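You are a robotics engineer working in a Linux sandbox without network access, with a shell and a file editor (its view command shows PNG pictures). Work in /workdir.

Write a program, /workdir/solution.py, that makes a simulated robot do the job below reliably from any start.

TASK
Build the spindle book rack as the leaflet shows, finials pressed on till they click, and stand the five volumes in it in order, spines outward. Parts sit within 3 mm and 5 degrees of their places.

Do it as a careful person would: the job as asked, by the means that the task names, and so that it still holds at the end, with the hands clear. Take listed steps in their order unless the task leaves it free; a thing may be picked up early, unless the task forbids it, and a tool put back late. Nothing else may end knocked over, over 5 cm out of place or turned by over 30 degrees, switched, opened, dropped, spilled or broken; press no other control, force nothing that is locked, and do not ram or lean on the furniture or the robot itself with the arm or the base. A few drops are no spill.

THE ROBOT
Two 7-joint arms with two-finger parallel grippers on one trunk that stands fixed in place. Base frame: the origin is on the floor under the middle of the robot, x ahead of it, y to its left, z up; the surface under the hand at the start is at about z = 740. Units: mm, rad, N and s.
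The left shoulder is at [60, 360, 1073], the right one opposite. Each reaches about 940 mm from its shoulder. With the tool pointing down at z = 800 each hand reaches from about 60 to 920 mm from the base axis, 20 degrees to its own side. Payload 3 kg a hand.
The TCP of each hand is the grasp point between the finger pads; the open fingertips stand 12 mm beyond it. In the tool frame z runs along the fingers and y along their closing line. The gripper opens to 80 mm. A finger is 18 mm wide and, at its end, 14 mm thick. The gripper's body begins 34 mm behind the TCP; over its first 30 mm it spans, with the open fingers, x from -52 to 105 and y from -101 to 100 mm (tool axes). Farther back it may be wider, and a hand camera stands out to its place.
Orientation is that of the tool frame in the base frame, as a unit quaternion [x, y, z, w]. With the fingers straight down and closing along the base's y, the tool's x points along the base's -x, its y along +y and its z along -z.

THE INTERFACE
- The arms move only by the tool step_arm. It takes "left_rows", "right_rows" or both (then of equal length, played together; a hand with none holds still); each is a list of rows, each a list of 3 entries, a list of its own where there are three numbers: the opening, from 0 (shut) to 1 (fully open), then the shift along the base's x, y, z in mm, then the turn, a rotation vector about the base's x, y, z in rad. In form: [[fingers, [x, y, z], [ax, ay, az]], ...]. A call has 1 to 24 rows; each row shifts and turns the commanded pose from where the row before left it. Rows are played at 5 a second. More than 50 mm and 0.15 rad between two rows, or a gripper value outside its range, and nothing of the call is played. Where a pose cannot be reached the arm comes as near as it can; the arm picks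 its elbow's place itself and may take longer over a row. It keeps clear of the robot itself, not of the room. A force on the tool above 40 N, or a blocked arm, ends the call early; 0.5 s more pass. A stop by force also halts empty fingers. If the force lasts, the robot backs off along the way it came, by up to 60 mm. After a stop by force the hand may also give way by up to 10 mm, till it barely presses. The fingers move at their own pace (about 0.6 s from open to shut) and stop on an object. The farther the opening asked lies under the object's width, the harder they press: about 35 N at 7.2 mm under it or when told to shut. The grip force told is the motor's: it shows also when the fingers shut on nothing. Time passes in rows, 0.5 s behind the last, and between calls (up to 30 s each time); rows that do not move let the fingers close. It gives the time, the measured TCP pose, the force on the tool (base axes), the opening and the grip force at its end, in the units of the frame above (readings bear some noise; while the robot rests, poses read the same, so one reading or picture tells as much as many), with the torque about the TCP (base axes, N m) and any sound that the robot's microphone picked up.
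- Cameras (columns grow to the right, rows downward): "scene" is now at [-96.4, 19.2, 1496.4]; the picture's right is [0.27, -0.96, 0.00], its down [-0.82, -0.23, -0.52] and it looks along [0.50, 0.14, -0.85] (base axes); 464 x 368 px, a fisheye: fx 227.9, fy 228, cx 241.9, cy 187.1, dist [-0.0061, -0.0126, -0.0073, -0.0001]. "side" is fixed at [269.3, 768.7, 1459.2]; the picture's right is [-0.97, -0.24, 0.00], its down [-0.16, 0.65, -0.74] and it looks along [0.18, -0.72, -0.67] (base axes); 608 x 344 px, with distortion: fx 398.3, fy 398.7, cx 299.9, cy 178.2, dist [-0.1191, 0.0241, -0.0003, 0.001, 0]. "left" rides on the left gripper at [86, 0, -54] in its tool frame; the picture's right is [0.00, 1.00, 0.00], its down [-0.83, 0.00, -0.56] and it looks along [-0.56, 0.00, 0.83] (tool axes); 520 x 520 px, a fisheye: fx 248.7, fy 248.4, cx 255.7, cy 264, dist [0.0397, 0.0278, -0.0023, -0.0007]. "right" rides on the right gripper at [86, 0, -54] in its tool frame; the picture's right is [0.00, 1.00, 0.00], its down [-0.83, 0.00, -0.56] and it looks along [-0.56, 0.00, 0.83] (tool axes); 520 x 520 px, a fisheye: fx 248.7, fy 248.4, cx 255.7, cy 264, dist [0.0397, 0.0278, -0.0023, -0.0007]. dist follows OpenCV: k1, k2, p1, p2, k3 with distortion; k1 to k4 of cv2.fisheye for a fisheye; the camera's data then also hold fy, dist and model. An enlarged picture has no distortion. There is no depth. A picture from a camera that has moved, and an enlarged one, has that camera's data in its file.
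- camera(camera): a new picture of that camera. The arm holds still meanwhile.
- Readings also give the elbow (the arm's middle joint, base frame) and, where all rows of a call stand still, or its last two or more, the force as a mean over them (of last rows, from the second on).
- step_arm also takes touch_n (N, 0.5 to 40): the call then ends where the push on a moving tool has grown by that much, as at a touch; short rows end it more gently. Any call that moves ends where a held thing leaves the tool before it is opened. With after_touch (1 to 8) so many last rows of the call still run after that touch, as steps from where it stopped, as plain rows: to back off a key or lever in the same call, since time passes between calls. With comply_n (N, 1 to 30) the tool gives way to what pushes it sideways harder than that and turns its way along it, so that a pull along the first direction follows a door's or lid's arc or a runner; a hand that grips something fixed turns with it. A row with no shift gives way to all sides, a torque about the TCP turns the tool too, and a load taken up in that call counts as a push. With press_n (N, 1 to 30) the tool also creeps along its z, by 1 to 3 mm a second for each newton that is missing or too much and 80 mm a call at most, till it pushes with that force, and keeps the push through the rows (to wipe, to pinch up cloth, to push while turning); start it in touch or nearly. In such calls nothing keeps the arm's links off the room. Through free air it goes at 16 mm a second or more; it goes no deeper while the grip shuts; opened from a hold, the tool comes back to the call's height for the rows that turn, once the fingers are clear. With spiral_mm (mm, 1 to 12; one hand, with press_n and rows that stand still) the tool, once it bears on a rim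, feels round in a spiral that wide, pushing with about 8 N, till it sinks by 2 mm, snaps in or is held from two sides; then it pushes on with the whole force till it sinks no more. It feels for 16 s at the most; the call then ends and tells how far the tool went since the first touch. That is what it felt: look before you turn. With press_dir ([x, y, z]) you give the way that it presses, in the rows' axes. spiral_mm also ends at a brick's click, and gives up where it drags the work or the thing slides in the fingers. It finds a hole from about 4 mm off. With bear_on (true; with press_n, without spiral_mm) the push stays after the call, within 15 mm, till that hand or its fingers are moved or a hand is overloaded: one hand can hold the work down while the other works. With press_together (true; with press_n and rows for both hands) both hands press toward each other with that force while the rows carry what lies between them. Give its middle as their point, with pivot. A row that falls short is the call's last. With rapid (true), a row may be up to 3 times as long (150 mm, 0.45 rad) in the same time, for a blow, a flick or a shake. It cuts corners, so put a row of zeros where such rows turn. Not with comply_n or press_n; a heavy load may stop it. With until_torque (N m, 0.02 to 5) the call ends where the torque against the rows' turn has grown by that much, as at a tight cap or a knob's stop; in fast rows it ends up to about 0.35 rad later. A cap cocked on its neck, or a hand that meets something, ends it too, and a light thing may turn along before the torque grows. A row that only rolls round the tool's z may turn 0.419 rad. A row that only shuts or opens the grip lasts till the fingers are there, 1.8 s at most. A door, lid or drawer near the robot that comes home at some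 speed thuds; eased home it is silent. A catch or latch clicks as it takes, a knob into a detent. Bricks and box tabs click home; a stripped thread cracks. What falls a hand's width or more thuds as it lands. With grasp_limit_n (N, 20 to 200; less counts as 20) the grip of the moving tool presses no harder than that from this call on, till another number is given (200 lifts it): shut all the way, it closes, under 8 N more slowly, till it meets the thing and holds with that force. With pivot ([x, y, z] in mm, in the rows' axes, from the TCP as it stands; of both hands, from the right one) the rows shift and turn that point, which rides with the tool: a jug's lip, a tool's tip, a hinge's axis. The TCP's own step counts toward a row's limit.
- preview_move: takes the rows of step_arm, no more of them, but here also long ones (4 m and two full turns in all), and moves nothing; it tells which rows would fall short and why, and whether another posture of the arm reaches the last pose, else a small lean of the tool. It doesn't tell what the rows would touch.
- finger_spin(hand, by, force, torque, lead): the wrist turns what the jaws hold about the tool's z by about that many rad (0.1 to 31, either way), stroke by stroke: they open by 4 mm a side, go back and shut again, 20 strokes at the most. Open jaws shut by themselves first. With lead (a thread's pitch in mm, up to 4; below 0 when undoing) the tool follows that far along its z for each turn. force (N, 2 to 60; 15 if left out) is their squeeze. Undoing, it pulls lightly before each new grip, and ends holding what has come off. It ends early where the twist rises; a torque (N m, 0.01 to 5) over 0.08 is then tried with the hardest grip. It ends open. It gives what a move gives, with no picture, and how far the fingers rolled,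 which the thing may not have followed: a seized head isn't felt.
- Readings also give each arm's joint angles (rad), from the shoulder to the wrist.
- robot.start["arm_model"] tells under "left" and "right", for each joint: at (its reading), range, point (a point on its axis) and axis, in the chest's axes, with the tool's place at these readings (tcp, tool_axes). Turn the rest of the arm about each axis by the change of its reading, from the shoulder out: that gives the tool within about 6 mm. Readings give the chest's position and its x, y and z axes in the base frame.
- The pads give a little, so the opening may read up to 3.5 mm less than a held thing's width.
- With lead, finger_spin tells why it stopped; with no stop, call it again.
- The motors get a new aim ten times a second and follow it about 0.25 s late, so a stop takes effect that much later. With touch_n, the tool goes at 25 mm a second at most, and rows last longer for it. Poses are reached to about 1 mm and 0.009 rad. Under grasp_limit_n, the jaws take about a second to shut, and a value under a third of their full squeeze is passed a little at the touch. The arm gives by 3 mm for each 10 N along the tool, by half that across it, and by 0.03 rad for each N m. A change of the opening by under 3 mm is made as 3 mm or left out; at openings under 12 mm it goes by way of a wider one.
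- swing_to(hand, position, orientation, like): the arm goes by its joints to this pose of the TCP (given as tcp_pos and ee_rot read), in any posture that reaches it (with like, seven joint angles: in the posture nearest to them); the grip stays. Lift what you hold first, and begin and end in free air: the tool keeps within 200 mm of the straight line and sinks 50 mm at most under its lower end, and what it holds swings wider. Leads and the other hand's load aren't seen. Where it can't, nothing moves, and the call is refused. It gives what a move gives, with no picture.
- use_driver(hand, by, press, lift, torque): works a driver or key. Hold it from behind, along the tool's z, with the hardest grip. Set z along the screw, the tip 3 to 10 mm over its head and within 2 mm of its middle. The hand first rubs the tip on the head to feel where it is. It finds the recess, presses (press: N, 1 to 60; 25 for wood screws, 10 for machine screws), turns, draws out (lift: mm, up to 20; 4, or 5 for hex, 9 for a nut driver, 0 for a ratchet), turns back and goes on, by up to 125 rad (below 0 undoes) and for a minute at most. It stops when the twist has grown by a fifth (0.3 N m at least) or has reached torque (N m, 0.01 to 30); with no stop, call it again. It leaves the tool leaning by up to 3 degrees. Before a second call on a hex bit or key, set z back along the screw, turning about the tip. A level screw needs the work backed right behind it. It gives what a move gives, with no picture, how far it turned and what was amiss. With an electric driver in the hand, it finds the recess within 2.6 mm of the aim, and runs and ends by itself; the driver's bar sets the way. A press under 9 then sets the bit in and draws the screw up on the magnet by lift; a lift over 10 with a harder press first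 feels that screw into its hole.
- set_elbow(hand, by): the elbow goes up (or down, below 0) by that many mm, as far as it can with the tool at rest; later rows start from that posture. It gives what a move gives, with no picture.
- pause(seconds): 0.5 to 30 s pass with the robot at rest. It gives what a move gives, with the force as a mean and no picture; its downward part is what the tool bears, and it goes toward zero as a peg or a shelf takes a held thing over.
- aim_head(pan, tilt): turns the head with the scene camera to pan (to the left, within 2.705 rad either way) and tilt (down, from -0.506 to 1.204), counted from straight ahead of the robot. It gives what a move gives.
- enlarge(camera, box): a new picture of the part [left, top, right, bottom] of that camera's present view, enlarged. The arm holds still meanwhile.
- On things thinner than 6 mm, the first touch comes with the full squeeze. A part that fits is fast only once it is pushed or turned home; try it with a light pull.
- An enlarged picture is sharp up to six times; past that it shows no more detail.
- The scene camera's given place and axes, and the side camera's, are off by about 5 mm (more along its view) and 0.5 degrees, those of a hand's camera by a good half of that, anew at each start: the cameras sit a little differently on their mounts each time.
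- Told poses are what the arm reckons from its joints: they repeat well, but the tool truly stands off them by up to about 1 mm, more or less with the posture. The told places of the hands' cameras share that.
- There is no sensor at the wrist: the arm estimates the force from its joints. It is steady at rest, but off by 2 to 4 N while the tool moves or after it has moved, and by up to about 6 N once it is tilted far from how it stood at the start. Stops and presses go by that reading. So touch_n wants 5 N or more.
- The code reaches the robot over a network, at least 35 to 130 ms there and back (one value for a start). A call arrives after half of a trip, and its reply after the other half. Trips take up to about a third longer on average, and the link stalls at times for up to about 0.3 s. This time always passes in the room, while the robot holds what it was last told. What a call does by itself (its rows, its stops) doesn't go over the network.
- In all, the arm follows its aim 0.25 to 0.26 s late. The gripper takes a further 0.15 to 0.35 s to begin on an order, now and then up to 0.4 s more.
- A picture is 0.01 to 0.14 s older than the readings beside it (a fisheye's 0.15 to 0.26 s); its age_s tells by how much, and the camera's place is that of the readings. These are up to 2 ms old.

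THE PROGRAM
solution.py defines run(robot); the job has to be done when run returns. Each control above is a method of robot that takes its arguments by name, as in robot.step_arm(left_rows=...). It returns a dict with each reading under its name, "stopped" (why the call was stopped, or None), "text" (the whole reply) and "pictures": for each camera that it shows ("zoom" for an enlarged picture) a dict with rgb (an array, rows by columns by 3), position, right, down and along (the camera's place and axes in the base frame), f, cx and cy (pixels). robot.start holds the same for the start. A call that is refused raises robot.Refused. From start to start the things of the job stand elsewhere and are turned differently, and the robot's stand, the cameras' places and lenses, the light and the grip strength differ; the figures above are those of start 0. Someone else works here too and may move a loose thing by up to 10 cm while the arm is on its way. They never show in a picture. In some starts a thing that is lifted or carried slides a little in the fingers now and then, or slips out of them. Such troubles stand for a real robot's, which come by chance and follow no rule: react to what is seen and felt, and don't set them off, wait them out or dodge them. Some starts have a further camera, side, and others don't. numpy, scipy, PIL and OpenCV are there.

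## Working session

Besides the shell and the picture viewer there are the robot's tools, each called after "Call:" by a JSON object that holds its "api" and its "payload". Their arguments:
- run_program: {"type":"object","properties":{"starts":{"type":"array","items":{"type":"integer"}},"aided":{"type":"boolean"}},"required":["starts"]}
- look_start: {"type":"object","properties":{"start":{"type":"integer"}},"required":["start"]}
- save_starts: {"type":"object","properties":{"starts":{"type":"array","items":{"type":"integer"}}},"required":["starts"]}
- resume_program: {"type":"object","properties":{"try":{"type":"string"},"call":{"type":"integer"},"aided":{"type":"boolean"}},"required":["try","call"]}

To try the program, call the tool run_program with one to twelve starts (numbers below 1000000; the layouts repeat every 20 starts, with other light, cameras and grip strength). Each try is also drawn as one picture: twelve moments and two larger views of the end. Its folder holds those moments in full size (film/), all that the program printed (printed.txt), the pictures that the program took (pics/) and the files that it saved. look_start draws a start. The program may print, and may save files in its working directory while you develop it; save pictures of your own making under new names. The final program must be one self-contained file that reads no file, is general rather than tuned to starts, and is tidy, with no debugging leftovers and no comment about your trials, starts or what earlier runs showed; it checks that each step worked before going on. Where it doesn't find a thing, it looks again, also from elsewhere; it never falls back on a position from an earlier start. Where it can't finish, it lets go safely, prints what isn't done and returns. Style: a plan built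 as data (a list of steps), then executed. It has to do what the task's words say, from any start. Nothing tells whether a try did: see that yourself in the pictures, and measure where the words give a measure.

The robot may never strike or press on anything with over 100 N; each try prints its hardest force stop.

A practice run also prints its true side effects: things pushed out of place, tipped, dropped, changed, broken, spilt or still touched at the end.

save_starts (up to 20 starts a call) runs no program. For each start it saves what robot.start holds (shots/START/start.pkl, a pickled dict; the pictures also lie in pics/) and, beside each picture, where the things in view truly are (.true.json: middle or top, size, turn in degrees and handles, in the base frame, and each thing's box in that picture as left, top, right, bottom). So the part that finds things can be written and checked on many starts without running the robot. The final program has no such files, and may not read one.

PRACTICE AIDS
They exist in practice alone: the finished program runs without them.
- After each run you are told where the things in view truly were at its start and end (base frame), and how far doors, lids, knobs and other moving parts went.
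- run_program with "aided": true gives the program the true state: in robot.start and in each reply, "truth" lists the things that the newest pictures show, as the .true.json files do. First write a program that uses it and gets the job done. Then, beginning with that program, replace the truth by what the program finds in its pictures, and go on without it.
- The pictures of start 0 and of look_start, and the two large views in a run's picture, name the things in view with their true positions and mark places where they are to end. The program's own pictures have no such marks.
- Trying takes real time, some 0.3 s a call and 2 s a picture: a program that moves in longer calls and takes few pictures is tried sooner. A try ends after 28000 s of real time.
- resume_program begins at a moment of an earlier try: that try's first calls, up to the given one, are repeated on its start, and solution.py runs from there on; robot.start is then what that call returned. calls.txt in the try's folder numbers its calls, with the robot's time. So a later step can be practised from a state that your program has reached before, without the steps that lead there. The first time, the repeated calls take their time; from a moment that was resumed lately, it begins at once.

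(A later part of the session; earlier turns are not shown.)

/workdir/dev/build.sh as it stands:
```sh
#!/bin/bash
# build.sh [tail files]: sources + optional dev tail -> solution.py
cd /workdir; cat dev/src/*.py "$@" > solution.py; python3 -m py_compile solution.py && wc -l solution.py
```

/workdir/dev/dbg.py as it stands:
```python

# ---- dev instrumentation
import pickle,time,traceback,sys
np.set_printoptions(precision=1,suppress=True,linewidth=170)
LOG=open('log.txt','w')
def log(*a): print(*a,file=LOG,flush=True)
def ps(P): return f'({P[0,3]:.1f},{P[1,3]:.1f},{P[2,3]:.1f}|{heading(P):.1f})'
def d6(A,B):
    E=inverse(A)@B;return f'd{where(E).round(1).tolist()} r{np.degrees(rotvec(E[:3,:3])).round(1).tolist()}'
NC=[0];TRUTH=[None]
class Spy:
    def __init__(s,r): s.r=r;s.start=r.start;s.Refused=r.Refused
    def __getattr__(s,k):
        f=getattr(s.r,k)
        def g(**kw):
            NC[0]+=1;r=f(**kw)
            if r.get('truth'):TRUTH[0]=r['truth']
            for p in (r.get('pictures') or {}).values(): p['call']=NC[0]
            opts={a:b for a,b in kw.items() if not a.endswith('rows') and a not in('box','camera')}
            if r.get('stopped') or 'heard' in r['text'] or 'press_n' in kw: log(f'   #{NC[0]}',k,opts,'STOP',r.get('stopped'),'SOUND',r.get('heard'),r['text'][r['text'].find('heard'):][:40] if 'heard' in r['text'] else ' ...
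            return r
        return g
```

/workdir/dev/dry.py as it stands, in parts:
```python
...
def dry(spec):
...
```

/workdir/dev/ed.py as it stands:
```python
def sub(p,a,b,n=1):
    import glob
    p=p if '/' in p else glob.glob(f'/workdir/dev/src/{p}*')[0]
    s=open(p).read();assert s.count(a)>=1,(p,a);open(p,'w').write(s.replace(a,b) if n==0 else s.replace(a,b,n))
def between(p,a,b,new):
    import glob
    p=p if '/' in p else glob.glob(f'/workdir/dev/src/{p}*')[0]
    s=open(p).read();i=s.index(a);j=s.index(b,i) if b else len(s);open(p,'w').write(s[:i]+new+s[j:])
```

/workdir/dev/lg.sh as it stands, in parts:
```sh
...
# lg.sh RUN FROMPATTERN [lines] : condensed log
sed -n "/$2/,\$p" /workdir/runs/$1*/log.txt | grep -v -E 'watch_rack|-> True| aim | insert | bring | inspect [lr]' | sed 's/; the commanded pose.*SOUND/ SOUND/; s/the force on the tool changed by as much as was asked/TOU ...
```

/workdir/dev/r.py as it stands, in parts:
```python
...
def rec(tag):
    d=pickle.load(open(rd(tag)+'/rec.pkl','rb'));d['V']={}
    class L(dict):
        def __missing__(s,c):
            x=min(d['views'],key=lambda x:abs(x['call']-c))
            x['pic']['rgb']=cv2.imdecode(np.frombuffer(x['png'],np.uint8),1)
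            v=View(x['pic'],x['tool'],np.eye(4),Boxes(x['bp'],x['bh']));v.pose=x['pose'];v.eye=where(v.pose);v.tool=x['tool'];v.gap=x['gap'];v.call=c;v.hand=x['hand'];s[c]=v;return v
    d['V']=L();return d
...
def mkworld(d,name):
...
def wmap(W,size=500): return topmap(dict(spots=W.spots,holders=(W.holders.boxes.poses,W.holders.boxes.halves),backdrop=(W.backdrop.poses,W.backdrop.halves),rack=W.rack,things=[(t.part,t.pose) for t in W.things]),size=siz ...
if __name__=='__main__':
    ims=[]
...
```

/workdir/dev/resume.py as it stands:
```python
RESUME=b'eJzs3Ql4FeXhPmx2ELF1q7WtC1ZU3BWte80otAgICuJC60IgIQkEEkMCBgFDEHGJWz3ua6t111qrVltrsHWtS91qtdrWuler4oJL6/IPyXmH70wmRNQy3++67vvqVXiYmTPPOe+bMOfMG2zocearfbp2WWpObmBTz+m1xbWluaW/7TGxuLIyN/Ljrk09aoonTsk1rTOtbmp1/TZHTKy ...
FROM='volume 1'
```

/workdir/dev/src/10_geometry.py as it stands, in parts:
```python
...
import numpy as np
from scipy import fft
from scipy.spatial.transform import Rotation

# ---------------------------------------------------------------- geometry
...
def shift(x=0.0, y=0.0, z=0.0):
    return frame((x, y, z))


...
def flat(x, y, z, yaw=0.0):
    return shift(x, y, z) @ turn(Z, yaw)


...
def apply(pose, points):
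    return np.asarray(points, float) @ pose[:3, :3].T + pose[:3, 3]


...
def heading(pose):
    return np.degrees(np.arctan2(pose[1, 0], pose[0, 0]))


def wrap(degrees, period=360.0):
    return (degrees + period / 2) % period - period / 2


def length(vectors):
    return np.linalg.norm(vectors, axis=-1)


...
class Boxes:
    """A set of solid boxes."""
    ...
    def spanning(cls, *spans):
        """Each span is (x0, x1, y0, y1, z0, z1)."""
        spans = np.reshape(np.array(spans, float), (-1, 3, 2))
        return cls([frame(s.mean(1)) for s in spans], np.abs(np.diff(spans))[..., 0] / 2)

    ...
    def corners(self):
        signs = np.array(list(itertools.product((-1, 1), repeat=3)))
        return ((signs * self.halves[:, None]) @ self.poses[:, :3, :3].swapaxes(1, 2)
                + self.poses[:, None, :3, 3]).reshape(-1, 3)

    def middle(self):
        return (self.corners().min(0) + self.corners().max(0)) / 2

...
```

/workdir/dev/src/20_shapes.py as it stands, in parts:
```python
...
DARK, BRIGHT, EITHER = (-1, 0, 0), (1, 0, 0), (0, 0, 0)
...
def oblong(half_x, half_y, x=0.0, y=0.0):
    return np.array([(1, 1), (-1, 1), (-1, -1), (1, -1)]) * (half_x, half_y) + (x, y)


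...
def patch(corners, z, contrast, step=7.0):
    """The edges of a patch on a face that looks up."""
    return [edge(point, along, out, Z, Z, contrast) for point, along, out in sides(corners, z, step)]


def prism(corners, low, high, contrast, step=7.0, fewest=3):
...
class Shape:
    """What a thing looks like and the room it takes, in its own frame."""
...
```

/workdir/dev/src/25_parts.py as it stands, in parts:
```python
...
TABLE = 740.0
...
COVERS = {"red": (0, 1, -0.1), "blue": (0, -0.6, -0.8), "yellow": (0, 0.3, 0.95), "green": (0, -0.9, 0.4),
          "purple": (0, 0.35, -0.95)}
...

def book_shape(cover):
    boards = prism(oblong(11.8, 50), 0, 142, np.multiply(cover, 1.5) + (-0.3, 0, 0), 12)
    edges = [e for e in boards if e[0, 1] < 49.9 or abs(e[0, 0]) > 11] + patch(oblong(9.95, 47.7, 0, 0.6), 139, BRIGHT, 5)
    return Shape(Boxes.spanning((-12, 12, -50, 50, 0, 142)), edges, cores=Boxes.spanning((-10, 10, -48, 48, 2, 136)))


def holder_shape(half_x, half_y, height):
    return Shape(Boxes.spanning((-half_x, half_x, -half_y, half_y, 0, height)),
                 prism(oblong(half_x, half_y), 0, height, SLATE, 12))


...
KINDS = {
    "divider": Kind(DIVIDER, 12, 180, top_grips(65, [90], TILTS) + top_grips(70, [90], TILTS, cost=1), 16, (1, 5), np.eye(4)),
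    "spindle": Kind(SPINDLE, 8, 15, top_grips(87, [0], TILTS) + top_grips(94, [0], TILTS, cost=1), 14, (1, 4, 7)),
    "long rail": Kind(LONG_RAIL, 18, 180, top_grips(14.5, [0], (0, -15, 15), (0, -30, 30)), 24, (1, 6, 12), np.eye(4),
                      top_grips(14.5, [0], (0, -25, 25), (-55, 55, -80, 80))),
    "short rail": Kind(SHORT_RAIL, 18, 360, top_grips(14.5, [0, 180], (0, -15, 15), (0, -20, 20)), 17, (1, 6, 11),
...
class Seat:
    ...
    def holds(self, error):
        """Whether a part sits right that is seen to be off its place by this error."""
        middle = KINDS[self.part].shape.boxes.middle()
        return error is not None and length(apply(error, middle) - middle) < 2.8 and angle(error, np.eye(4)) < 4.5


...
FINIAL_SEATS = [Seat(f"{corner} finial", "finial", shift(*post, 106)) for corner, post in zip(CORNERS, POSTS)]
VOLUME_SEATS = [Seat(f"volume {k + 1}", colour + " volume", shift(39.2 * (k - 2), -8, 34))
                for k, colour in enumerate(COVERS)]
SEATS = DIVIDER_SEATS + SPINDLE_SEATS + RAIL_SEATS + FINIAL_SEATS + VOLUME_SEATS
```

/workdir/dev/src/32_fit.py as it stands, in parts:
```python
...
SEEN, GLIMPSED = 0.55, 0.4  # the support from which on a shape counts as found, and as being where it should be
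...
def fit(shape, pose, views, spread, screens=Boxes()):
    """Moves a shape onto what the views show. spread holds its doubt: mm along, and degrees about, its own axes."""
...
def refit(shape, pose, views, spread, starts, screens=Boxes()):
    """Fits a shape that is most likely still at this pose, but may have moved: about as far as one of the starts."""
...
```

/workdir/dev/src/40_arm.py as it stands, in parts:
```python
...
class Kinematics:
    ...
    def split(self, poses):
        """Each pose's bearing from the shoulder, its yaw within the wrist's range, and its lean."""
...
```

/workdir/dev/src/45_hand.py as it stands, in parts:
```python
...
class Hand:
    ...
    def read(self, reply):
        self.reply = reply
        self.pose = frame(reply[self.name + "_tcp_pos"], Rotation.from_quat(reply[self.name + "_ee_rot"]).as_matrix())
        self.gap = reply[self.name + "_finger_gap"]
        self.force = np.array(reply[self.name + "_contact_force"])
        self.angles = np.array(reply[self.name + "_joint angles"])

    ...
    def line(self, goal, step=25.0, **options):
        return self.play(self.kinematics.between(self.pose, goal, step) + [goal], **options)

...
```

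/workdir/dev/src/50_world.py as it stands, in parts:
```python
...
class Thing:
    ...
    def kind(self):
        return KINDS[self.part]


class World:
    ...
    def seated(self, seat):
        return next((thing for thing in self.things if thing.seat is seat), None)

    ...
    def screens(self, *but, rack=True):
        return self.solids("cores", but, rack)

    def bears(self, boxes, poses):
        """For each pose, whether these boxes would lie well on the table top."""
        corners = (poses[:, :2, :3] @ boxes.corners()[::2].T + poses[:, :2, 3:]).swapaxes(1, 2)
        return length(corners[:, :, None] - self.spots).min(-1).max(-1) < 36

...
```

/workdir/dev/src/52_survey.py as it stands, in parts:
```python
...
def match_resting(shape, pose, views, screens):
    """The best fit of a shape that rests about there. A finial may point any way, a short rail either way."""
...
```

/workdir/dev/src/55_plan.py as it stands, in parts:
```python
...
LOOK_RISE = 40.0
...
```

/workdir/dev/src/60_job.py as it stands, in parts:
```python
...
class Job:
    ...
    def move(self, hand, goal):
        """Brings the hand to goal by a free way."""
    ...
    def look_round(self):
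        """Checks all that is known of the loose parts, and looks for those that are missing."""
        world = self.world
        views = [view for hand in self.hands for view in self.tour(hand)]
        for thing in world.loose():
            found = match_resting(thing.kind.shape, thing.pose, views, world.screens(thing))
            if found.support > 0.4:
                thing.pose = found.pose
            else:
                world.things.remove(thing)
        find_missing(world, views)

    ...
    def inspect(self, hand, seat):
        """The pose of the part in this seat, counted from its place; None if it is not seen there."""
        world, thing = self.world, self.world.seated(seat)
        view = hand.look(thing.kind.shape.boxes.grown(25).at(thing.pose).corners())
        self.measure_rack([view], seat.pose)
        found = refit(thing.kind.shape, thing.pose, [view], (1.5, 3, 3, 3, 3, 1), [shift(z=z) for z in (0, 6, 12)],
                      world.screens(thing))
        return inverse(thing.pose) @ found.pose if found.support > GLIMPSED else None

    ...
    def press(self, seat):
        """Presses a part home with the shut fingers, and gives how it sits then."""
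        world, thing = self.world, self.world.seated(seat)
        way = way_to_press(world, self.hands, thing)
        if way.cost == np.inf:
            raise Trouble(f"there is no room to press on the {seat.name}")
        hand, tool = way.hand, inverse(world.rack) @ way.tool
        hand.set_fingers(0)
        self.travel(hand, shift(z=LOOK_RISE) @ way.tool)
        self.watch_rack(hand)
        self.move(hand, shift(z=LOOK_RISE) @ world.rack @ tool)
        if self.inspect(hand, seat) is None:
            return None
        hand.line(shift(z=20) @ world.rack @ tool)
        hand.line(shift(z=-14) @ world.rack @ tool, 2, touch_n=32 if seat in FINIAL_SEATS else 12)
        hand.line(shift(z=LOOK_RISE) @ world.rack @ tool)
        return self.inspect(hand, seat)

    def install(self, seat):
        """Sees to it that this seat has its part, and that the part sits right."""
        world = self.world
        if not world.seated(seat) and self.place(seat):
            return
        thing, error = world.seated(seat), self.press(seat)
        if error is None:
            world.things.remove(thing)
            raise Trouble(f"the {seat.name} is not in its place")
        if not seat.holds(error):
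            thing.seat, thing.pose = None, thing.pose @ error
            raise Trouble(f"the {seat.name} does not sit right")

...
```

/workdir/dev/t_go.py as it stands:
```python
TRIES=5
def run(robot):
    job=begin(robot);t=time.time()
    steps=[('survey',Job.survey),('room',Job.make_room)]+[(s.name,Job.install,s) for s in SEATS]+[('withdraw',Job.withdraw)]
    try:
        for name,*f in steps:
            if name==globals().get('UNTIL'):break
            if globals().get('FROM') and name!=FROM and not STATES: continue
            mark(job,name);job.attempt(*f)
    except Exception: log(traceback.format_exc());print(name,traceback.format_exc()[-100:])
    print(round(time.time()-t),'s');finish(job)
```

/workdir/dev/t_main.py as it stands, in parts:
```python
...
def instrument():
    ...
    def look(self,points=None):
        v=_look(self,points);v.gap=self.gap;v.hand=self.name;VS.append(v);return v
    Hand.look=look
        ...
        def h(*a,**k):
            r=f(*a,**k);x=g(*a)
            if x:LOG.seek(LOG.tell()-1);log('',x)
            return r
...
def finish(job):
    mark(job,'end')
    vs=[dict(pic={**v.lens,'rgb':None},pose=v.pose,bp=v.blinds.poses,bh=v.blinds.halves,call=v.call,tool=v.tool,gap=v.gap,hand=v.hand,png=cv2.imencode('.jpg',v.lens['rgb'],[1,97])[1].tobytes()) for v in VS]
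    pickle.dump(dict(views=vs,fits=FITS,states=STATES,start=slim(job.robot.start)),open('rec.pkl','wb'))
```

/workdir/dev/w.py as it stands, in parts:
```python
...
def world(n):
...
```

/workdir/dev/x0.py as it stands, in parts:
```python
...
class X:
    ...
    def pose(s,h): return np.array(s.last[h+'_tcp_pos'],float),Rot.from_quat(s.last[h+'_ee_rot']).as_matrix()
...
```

```bash
cd /workdir/dev; cat sv.py | head -20; cat > tb.py <<'EOF'
# offline test of book inspection against truth
from r import *
import re
cases=[]
for run in sorted(glob.glob('/workdir/runs/0[34][0-9]_start1[0-9][0-9]')):
    if not os.path.exists(run+'/rec.pkl') or not os.path.exists(run+'/log.txt') or 'volume 1' not in open(run+'/log.txt').read():continue
    d=rec(run.split('/')[-1]);L=open(run+'/log.txt').read().split('\n');cur=None
    names=[n for n,_ in d['states']]
    for i,l in enumerate(L):
        m=re.match(r'#\d+ install (volume \d)',l)
        if m:cur=m[1]
        m=re.match(r'\s+inspect @(\d+) .* T(\[.*?\])',l)
        if m and cur:
            T=np.array(eval(m[2]));Tr=np.array(eval(re.search(r'T(\[.*?\])',L[i-1])[1])) if 'T[' in L[i-1] else np.zeros(3)
            W,_=mkworld(d,names.index(cur)+1);seat=next(s for s in SEATS if s.name==cur)
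            cases.append((run[-3:],seat,W,d['V'][int(m[1])],T-Tr))
def test(mk,fn):
    E=[];out=[]
    for run,seat,W,v,T in cases:
        th=W.seated(seat);shape=mk(COVERS[seat.part.split()[0]])
        f=fn(shape,th.pose,[v],W.screens(th));c=(0,0,71)
        e=th.pose[:3,:3].T@(apply(f.pose,c)-apply(th.pose,c));t=th.pose[:3,:3].T@T
        E.append(e-t);out.append(f'{t[1]:.1f}/{e[1]:.1f}')
    E=np.array(E);print('mean',E.mean(0).round(2),'sd',E.std(0).round(2),'max',abs(E).max(0).round(1));print(' '.join(out))
old=lambda shape,P,vs,sc:refit(shape,P,vs,(1.5,3,3,3,3,1),[shift(z=z) for z in (0,6,12)],sc)
if __name__=='__main__':
    test(book_shape,old)
    def dense(cover):
        boards=prism(oblong(11.8,50),0,142,np.multiply(cover,1.5)+(-0.3,0,0),12)
        fine=prism(oblong(11.8,50),0,142,np.multiply(cover,1.5)+(-0.3,0,0),2)
        edges=[e for e in boards if abs(e[0,0])>11]+[e for e in fine if e[0,1]<-49.9 and abs(e[0,0])<10 and e[0,2]<1]
        edges+=[e for e in patch(oblong(9.95,47.7,0,0.6),139,BRIGHT,8) if abs(e[0,0])>9.9]+[e for e in patch(oblong(9.95,47.7,0,0.6),139,BRIGHT,1.6) if abs(e[0,0])<9]
        return Shape(Boxes.spanning((-12,12,-50,50,0,142)),edges,cores=Boxes.spanning((-10,10,-48,48,2,136)))
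    test(dense,old)
    test(dense,lambda s,P,vs,sc:fit(s,P,vs,(1.5,3,1,0.5,1.5,1),sc))
EOF
python3 tb.py
```

```text
from d import *
def load(f):
    d=pickle.load(open(f,'rb'));vs=[]
    for x in d['views']:
        v=View(x['pic'],np.eye(4),Boxes(x['bp'],x['bh']));v.pose=x['pose'];v.eye=where(v.pose);vs.append(v)
    d['vs']=vs;return d
def ps(P): return f'({P[0,3]:.1f},{P[1,3]:.1f},{P[2,3]:.1f}|{heading(P):.1f})'
def topmap(d,out=None,size=700):
    im=np.full((size,size*13//9,3),255,np.uint8);k=size/900
    def px(p): return np.stack([(650-p[...,1])*k,(1100-p[...,0])*k],-1).round().astype(np.int32)
    def bx(B,col):
        for i in range(len(B.poses)):
            c=B[i:i+1].corners();cv2.polylines(im,[cv2.convexHull(px(c))],True,col,1,cv2.LINE_AA)
    for s in d['spots']: cv2.circle(im,tuple(px(s).tolist()),1,(150,200,150),-1)
    bx(Boxes(*d['holders']),(90,90,90));bx(Boxes(*d['backdrop']),(200,150,150));bx(BASE.boxes.at(d['rack']),(0,0,160))
    C=dict(red=(0,0,255),blue=(255,0,0),yellow=(0,200,230),green=(0,160,0),purple=(160,0,160))
    for p,P in d['things']: bx(KINDS[p].shape.boxes.at(P),C.get(p.split()[0],(0,100,180)))
    if out: cv2.imwrite(out,im)
    return im
mean [-0.25  1.03 -0.72] sd [0.5  1.46 0.93] max [1.3 4.2 3. ]
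-1.7/-0.8 -0.2/-0.3 -1.0/-0.8 1.1/1.2 -2.1/0.2 0.4/1.3 0.0/2.4 0.6/-0.2 -2.2/0.1 1.0/0.5 -4.0/-0.6 -1.1/0.5 -2.0/-0.0 0.1/-0.3 -2.0/2.2 -0.0/0.9 -1.0/0.0 1.0/-0.4 0.0/0.1 1.1/1.6 -2.1/0.8 -0.9/-0.4 -1.0/3.2 0.8/1.4 -1.1/-0.1 0.9/-0.3 -1.1/0.3 0.3/0.2
mean [-0.24  1.02 -0.23] sd [0.54 0.85 0.9 ] max [1.3 3.2 3.3]
-1.7/-0.9 -0.2/1.0 -1.0/-0.8 1.1/1.3 -2.1/0.3 0.4/1.4 0.0/0.7 0.6/-0.1 -2.2/-0.1 1.0/1.7 -4.0/-0.8 -1.1/0.4 -2.0/0.0 0.1/0.6 -2.0/-0.5 -0.0/0.8 -1.0/0.0 1.0/0.9 0.0/0.7 1.1/1.6 -2.1/-0.2 -0.9/0.6 -1.0/0.7 0.8/1.6 -1.1/-0.0 0.9/0.8 -1.1/0.4 0.3/0.1
mean [-0.43  1.02 -0.08] sd [0.59 0.8  0.73] max [1.7 2.5 1.7]
-1.7/-0.8 -0.2/1.0 -1.0/-0.1 1.1/1.3 -2.1/0.3 0.4/1.5 0.0/0.7 0.6/-0.1 -2.2/-0.1 1.0/1.7 -4.0/-2.2 -1.1/0.4 -2.0/0.1 0.1/0.7 -2.0/-0.5 -0.0/0.9 -1.0/0.0 1.0/1.0 0.0/0.7 1.1/1.7 -2.1/-0.3 -0.9/0.6 -1.0/0.8 0.8/1.6 -1.1/-1.2 0.9/0.9 -1.1/1.3 0.3/0.1
```

```bash
cd /workdir/dev; cat > /tmp/e.py <<'EOF'
from ed import *
sub('10','from scipy import fft\n','from scipy import fft\nfrom scipy.spatial import KDTree\n')
sub('50','length(corners[:, :, None] - self.spots).min(-1).max(-1) < 36','KDTree(self.spots).query(corners)[0].max(-1) < 36')
between('25','def book_shape','def holder_shape','''def book_shape(cover):
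    """A volume. Its few edges that run across are set closer, as they alone tell how far back it stands."""
    coarse, fine = (prism(oblong(11.8, 50), 0, 142, np.multiply(cover, 1.5) + (-0.3, 0, 0), step)
                    + patch(oblong(9.95, 47.7, 0, 0.6), 139, BRIGHT, 0.7 * step) for step in (12, 2.2))
    edges = [e for e in coarse if abs(e[1, 0]) < 0.5]
    edges += [e for e in fine if abs(e[1, 0]) > 0.5 and abs(e[0, 0]) < 9.5 and e[0, 1] < 49.9 and e[0, 2] < 141]
    return Shape(Boxes.spanning((-12, 12, -50, 50, 0, 142)), edges, cores=Boxes.spanning((-10, 10, -48, 48, 2, 136)))


''')
sub('25','shift(39.2 * (k - 2), -8, 34)','shift(39.2 * (k - 2), -7.3, 34)')
sub('60','''        found = refit(thing.kind.shape, thing.pose, [view], (1.5, 3, 3, 3, 3, 1), [shift(z=z) for z in (0, 6, 12)],
                      world.screens(thing))
''','''        if seat in VOLUME_SEATS:
            found = fit(thing.kind.shape, thing.pose, [view], (1.5, 3, 1, 0.5, 1.5, 1), world.screens(thing))
        else:
            found = refit(thing.kind.shape, thing.pose, [view], (1.5, 3, 3, 3, 3, 1), [shift(z=z) for z in (0, 6, 12)],
                          world.screens(thing))
''')
between('60','''        self.move(hand, shift(z=LOOK_RISE) @ world.rack @ tool)
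        if self.inspect''','    def install','''        self.move(hand, shift(z=LOOK_RISE) @ world.rack @ tool)
        self.inspect(hand, seat)
        tool = world.rack @ tool
        hand.line(shift(z=20) @ tool)
        hand.line(shift(z=-14) @ tool, 2, touch_n=32 if seat in FINIAL_SEATS else 12)
        felt = shift(z=hand.pose[2, 3] - tool[2, 3])
        hand.line(shift(z=LOOK_RISE) @ tool)
        seen = self.inspect(hand, seat)
        return felt if seen is None and seat.holds(felt) else seen

''')
sub('60','"""Presses a part home with the shut fingers, and gives how it sits then."""','"""Presses a part home with the shut fingers, and gives how it is then seen or felt to sit."""')
sub('60','''            found = match_resting(thing.kind.shape, thing.pose, views, world.screens(thing))
            if found.support > 0.4:
                thing.pose = found.pose
            else:
                world.things.remove(thing)
''','''            if fit(thing.kind.shape, thing.pose, views, (1.5, 1.5, 1.5, 1, 1, 1), world.screens(thing)).support < GLIMPSED:
                world.things.remove(thing)
''')
EOF
python3 -c "exec(open('/tmp/e.py').read())"; cat dry2.sh; cat d.py | head; python3 tb.py 2>&1 | sed -n 1,2p;  /usr/bin/time -v ./dry2.sh 039_start106 2>&1 | grep -E 'Maximum res|ok|OK|FAIL|039' | head
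```

```text
#!/bin/bash
cd /workdir/dev;export OMP_NUM_THREADS=1 OPENBLAS_NUM_THREADS=1
echo "$@" | xargs -n 3 -P 2 python3 dry.py 2>&1 | sort -V | cut -c1-${COLS:-250}
import pickle,glob,sys,cv2,numpy as np
exec(''.join(open(f).read() for f in sorted(glob.glob('/workdir/dev/src/*.py'))))
np.set_printoptions(precision=2,suppress=True,linewidth=170)
def datasets():
    for f in sorted(glob.glob('/workdir/runs/01[01]_*/data.pkl')):
        d=pickle.load(open(f,'rb'));d['n']=int(f.split('start')[1].split('/')[0]);yield d
def T(d,n): return [t for t in d['truth'] if t['name']==n]
def tp(t): return flat(*t['centre'][:2],t['foot_top_z'][0],t['yaw'])
def V(x,corr=np.eye(4)): return View(x['pic'],corr,(PALM.grown(-1)[:1]+fingers(x['gap']).grown(.7)).at(x['pose']))
def views(d,tags,hand=None): return [V(x) for x in d['data'] if x['tag'] in tags and hand in(None,x['hand'])]
mean [-0.12  1.03 -0.06] sd [0.54 0.83 0.69] max [1.4 3.2 1.4]
-1.7/-0.9 -0.2/1.0 -1.0/-0.0 1.1/1.3 -2.1/0.3 0.4/1.4 0.0/0.6 0.6/-0.1 -2.2/-0.1 1.0/1.7 -4.0/-0.8 -1.1/0.4 -2.0/0.0 0.1/0.7 -2.0/-0.5 -0.0/0.8 -1.0/-0.0 1.0/0.9 0.0/0.7 1.1/1.6 -2.1/-0.2 -0.9/0.6 -1.0/0.7 0.8/1.6 -1.1/-0.0 0.9/0.8 -1.1/-0.4 0.3/0.1
```

```bash
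cd /workdir/dev; cat dry.py; python3 - <<'EOF'
import subprocess,resource
print(subprocess.run('python3 dry.py 039_start106',shell=True,capture_output=True,text=True).stdout[-400:]);print(resource.getrusage(resource.RUSAGE_CHILDREN).ru_maxrss/1024,'MB')
EOF
```

```text
# dry run of the planner: python3 dry.py SPEC... (layout number, or 'gN' generated, or a run tag)
import time,traceback
from w import *
from sv import ps
from r import rec,mkworld,wmap
class Fake:
    class Refused(Exception):pass
    def __init__(s,start):
        s.start=start;s.P={};s.gap={'left':80.,'right':80.};s.job=None;s.notes=[];s.rows=0
    def reply(s,**k):
        r=dict(stopped=None,text='',**k)
        for n,P in s.P.items(): r.update({n+'_tcp_pos':where(P),n+'_ee_rot':Rotation.from_matrix(P[:3,:3]).as_quat(),n+'_finger_gap':s.gap[n],n+'_contact_force':[0,0,0],n+'_joint angles':np.zeros(7)})
        return r
    def preview_move(s,**k): return dict(text='')
    def pause(s,**k): return s.reply()
    def step_arm(s,left_rows=None,right_rows=None,**o):
        n='left' if left_rows else 'right';rows=left_rows or right_rows;h=s.job.hands[n=='left'];W=s.job.world;Ps=[]
        for f,d,r in rows:
            if length(np.array(d))>50 or length(np.array(r))>.15: raise s.Refused('row too long')
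            P=s.P[n];s.P[n]=frame(where(P)+d,spin(r)@P[:3,:3]);Ps.append(s.P[n]);s.rows+=1
        if f==0 and s.gap[n]!=0 and not h.load:
            near=[t for t in W.things if t.kind.shape.boxes.at(t.pose).distances(where(s.P[n])).min()<6];s.gap[n]=near[0].kind.width if near else 0
        elif f>0: s.gap[n]=f*80
        if o.get('touch_n')==28:s.P[n]=shift(z=11)@s.P[n]
        Ps=np.array(Ps);who=[x.name for x in traceback.extract_stack() if x.name in('push_on','press','draw_rack','shelve','slide')]
        sp=h.kinematics.solve(Ps)[1].min()
        if sp<0: s.notes.append(f'REACH {n} {ps(Ps[-1])} {who}')
        if not who and not o.get('touch_n',99)<9:
            near=[t for t in W.things if t is h.load or t.kind.shape.boxes.at(t.pose).distances(Ps[:,:3,3]).min()<(20 if t.part=='finial' and not t.seat else 8) or t.seat in VOLUME_SEATS and Ps[:,2,3].min()>910]
            g=(PALM+fingers(s.gap[n])).gaps(Ps,W.obstacles(*near)).min()
            if g<-0.5: s.notes.append(f'HIT {g:.0f} {n} {ps(Ps[-1])} {[x.name for x in traceback.extract_stack()][-6:-2]}')
        return s.reply(heard='snap' if o.get('touch_n')==28 else None)
Hand.look=lambda s,p=None:None
class Dry(Job):
    last='REFUSED'
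    def sight(s,h,t):pass
    def measure_rack(s,*a,**k):return True
    def watch_rack(s,h):return True
    def measure_pin(s,*a):return True
    def inspect(s,*a):return np.eye(4)
    def look_round(s):pass
    def recover(s):
        s.robot.notes.append('trouble: '+s.last);Job.recover(s)
    def slide(s,t,w):
        s.robot.notes.append('~SLIDE-'+t.part[:5]);Job.slide(s,t,w)
    def relocate(s,t,a,b):
        s.robot.notes.append('~'+t.part[:5]);Job.relocate(s,t,a,b)
_T=Trouble.__init__
def gen(k):
    rng=np.random.default_rng(k);W,hands=world(k%20 if k%20!=17 else 16);lx,ly,_=where(W.leaflet)
    W.things=[t for t in W.things if 'rail' not in t.part and t.part!='finial']
    if rng.random()<.15:W.rack=W.rack@turn(Z,180)
    for p in['long rail']+['short rail']*2+['finial']*4: add(W,p,rng)
    return W,hands
def add(W,p,rng):
    lx,ly,_=where(W.leaflet);K=KINDS[p]
    while 1:
        yaw=rng.uniform(0,360) if p=='finial' or p=='short rail' and rng.random()<.3 else 90+rng.normal(0,7)+180*rng.integers(2)
        P=flat(lx+rng.uniform(-375,50),ly+rng.uniform(-450,190),740,yaw)@K.rest;c=K.shape.boxes.at(P).corners()
        if K.shape.boxes.gaps(P,W.obstacles())[0]>10 and c[:,0].min()>lx-395 and c[:,0].max()<lx+65: W.things.append(Thing(p,P));return
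def make(spec):
    if spec[0]=='g':return gen(int(spec[1:]))+(WS[0]['start'],)
    if '_' in spec: d=rec(spec);return mkworld(d,0)+(d['start'],)
    n=int(spec);W,hands=world(n)
    if n==17: W.leaflet=W.leaflet@shift(50);W.backdrop=W.backdrop.at(shift(50));W.spots=W.spots+(50,0)
    rng=np.random.default_rng(n)
    while W.missing('finial')>0:add(W,'finial',rng)
    return W,hands,WS[n]['start']
def dry(spec):
    W,hands,start=make(spec);R=Fake(start);job=R.job=Dry(R);job.world=W;r0=W.rack;t=time.time();im0=wmap(W,400)
    if spec[0]=='g' or '_' not in spec:
        lx,ly,_=where(W.leaflet);W.spots=np.array([(x,y) for x in np.arange(lx-360,lx+60,30) for y in np.arange(-670,ly+200,30)])
    for h in job.hands: h.pose=R.P[h.name]=h.home
    def ti(s,m):job.last=m;_T(s,m)
    Trouble.__init__=ti;res='ok'
    for name,step,*a in PLAN[1:]:
        if step.__name__=='check':continue
        try: job.attempt(getattr(Dry,step.__name__),*a)
        except (Trouble,R.Refused) as e: res=f'FAIL {name}: {e}';break
    notes=[n for k,n in enumerate(R.notes) if n not in R.notes[:k] or n[0]=='~']
    print(spec,res,f'{time.time()-t:.0f}s drawn {distance(r0,W.rack):.0f}',' '.join(n for n in notes if n[0]=='~'),*[n for n in notes if n[0]!='~'][:4],flush=True)
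    cv2.imwrite(f'/workdir/tmp/dry_{spec}.png',np.hstack([im0,wmap(W,400)]));return job
if __name__=='__main__':
    for s in sys.argv[1:]:dry(s)
039_start106 ok 26s drawn 41 ~long  ~finia ~finia

300.4453125 MB
```

```bash
cd /workdir/dev; cat > /tmp/e.py <<'EOF'
from ed import *
D='/workdir/dev/t_main.py'
sub(D,"v.gap=self.gap;v.hand=self.name;VS.append(v);return v","VS.append(dict(pic={**v.lens,'rgb':None},pose=v.pose,bp=v.blinds.poses,bh=v.blinds.halves,call=v.call,tool=v.tool,gap=self.gap,hand=self.name,png=cv2.imencode('.jpg',v.lens['rgb'],[1,97])[1].tobytes()));return v")
between(D,"    vs=[dict(pic=","    pickle.dump","    vs=VS\n")
open(D,'a').write('''def verdict(job):
    T=job.robot.camera(camera='scene').get('truth') or [];b=[t for t in T if t['name']=='rack base']
    if not b:return
    B=flat(*b[0]['centre'][:2],TABLE,heading(job.world.rack)+wrap(b[0]['yaw']-heading(job.world.rack),180));out=[]
    for s in SEATS:
        c=apply(B@s.pose,KINDS[s.part].shape.boxes.middle())+(B[:3,1]*-.7 if s in VOLUME_SEATS else 0);ts=[t for t in T if t['name']==s.part]
        if ts:
            t=min(ts,key=lambda t:length(t['centre']-c));e=length(t['centre']-c)
            if e>2.2 or t['tilt']>2:out.append(f"{s.name}:{(B[:3,:3].T@(t['centre']-c)).round(1).tolist()}t{t['tilt']}")
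    import resource
    print('off:',*out[:4],len(out),'clicks',sum(h.clicks for h in job.hands),resource.getrusage(0).ru_maxrss//1024,'MB')
''')
sub('/workdir/dev/t_go.py',"print(round(time.time()-t),'s');finish(job)","finish(job);verdict(job)")
sub('/workdir/dev/t_go.py',"traceback.format_exc()[-100:])","traceback.format_exc().split('\\n')[-2][-70:])")
sub('/workdir/dev/dry.py',"Hand.look=lambda","Hand.strays=lambda s:False\nHand.look=lambda")
EOF
python3 -c "exec(open('/tmp/e.py').read())"; cd ..; dev/build.sh dev/dbg.py dev/t_main.py dev/t_go.py
```

```text
2114 solution.py
```

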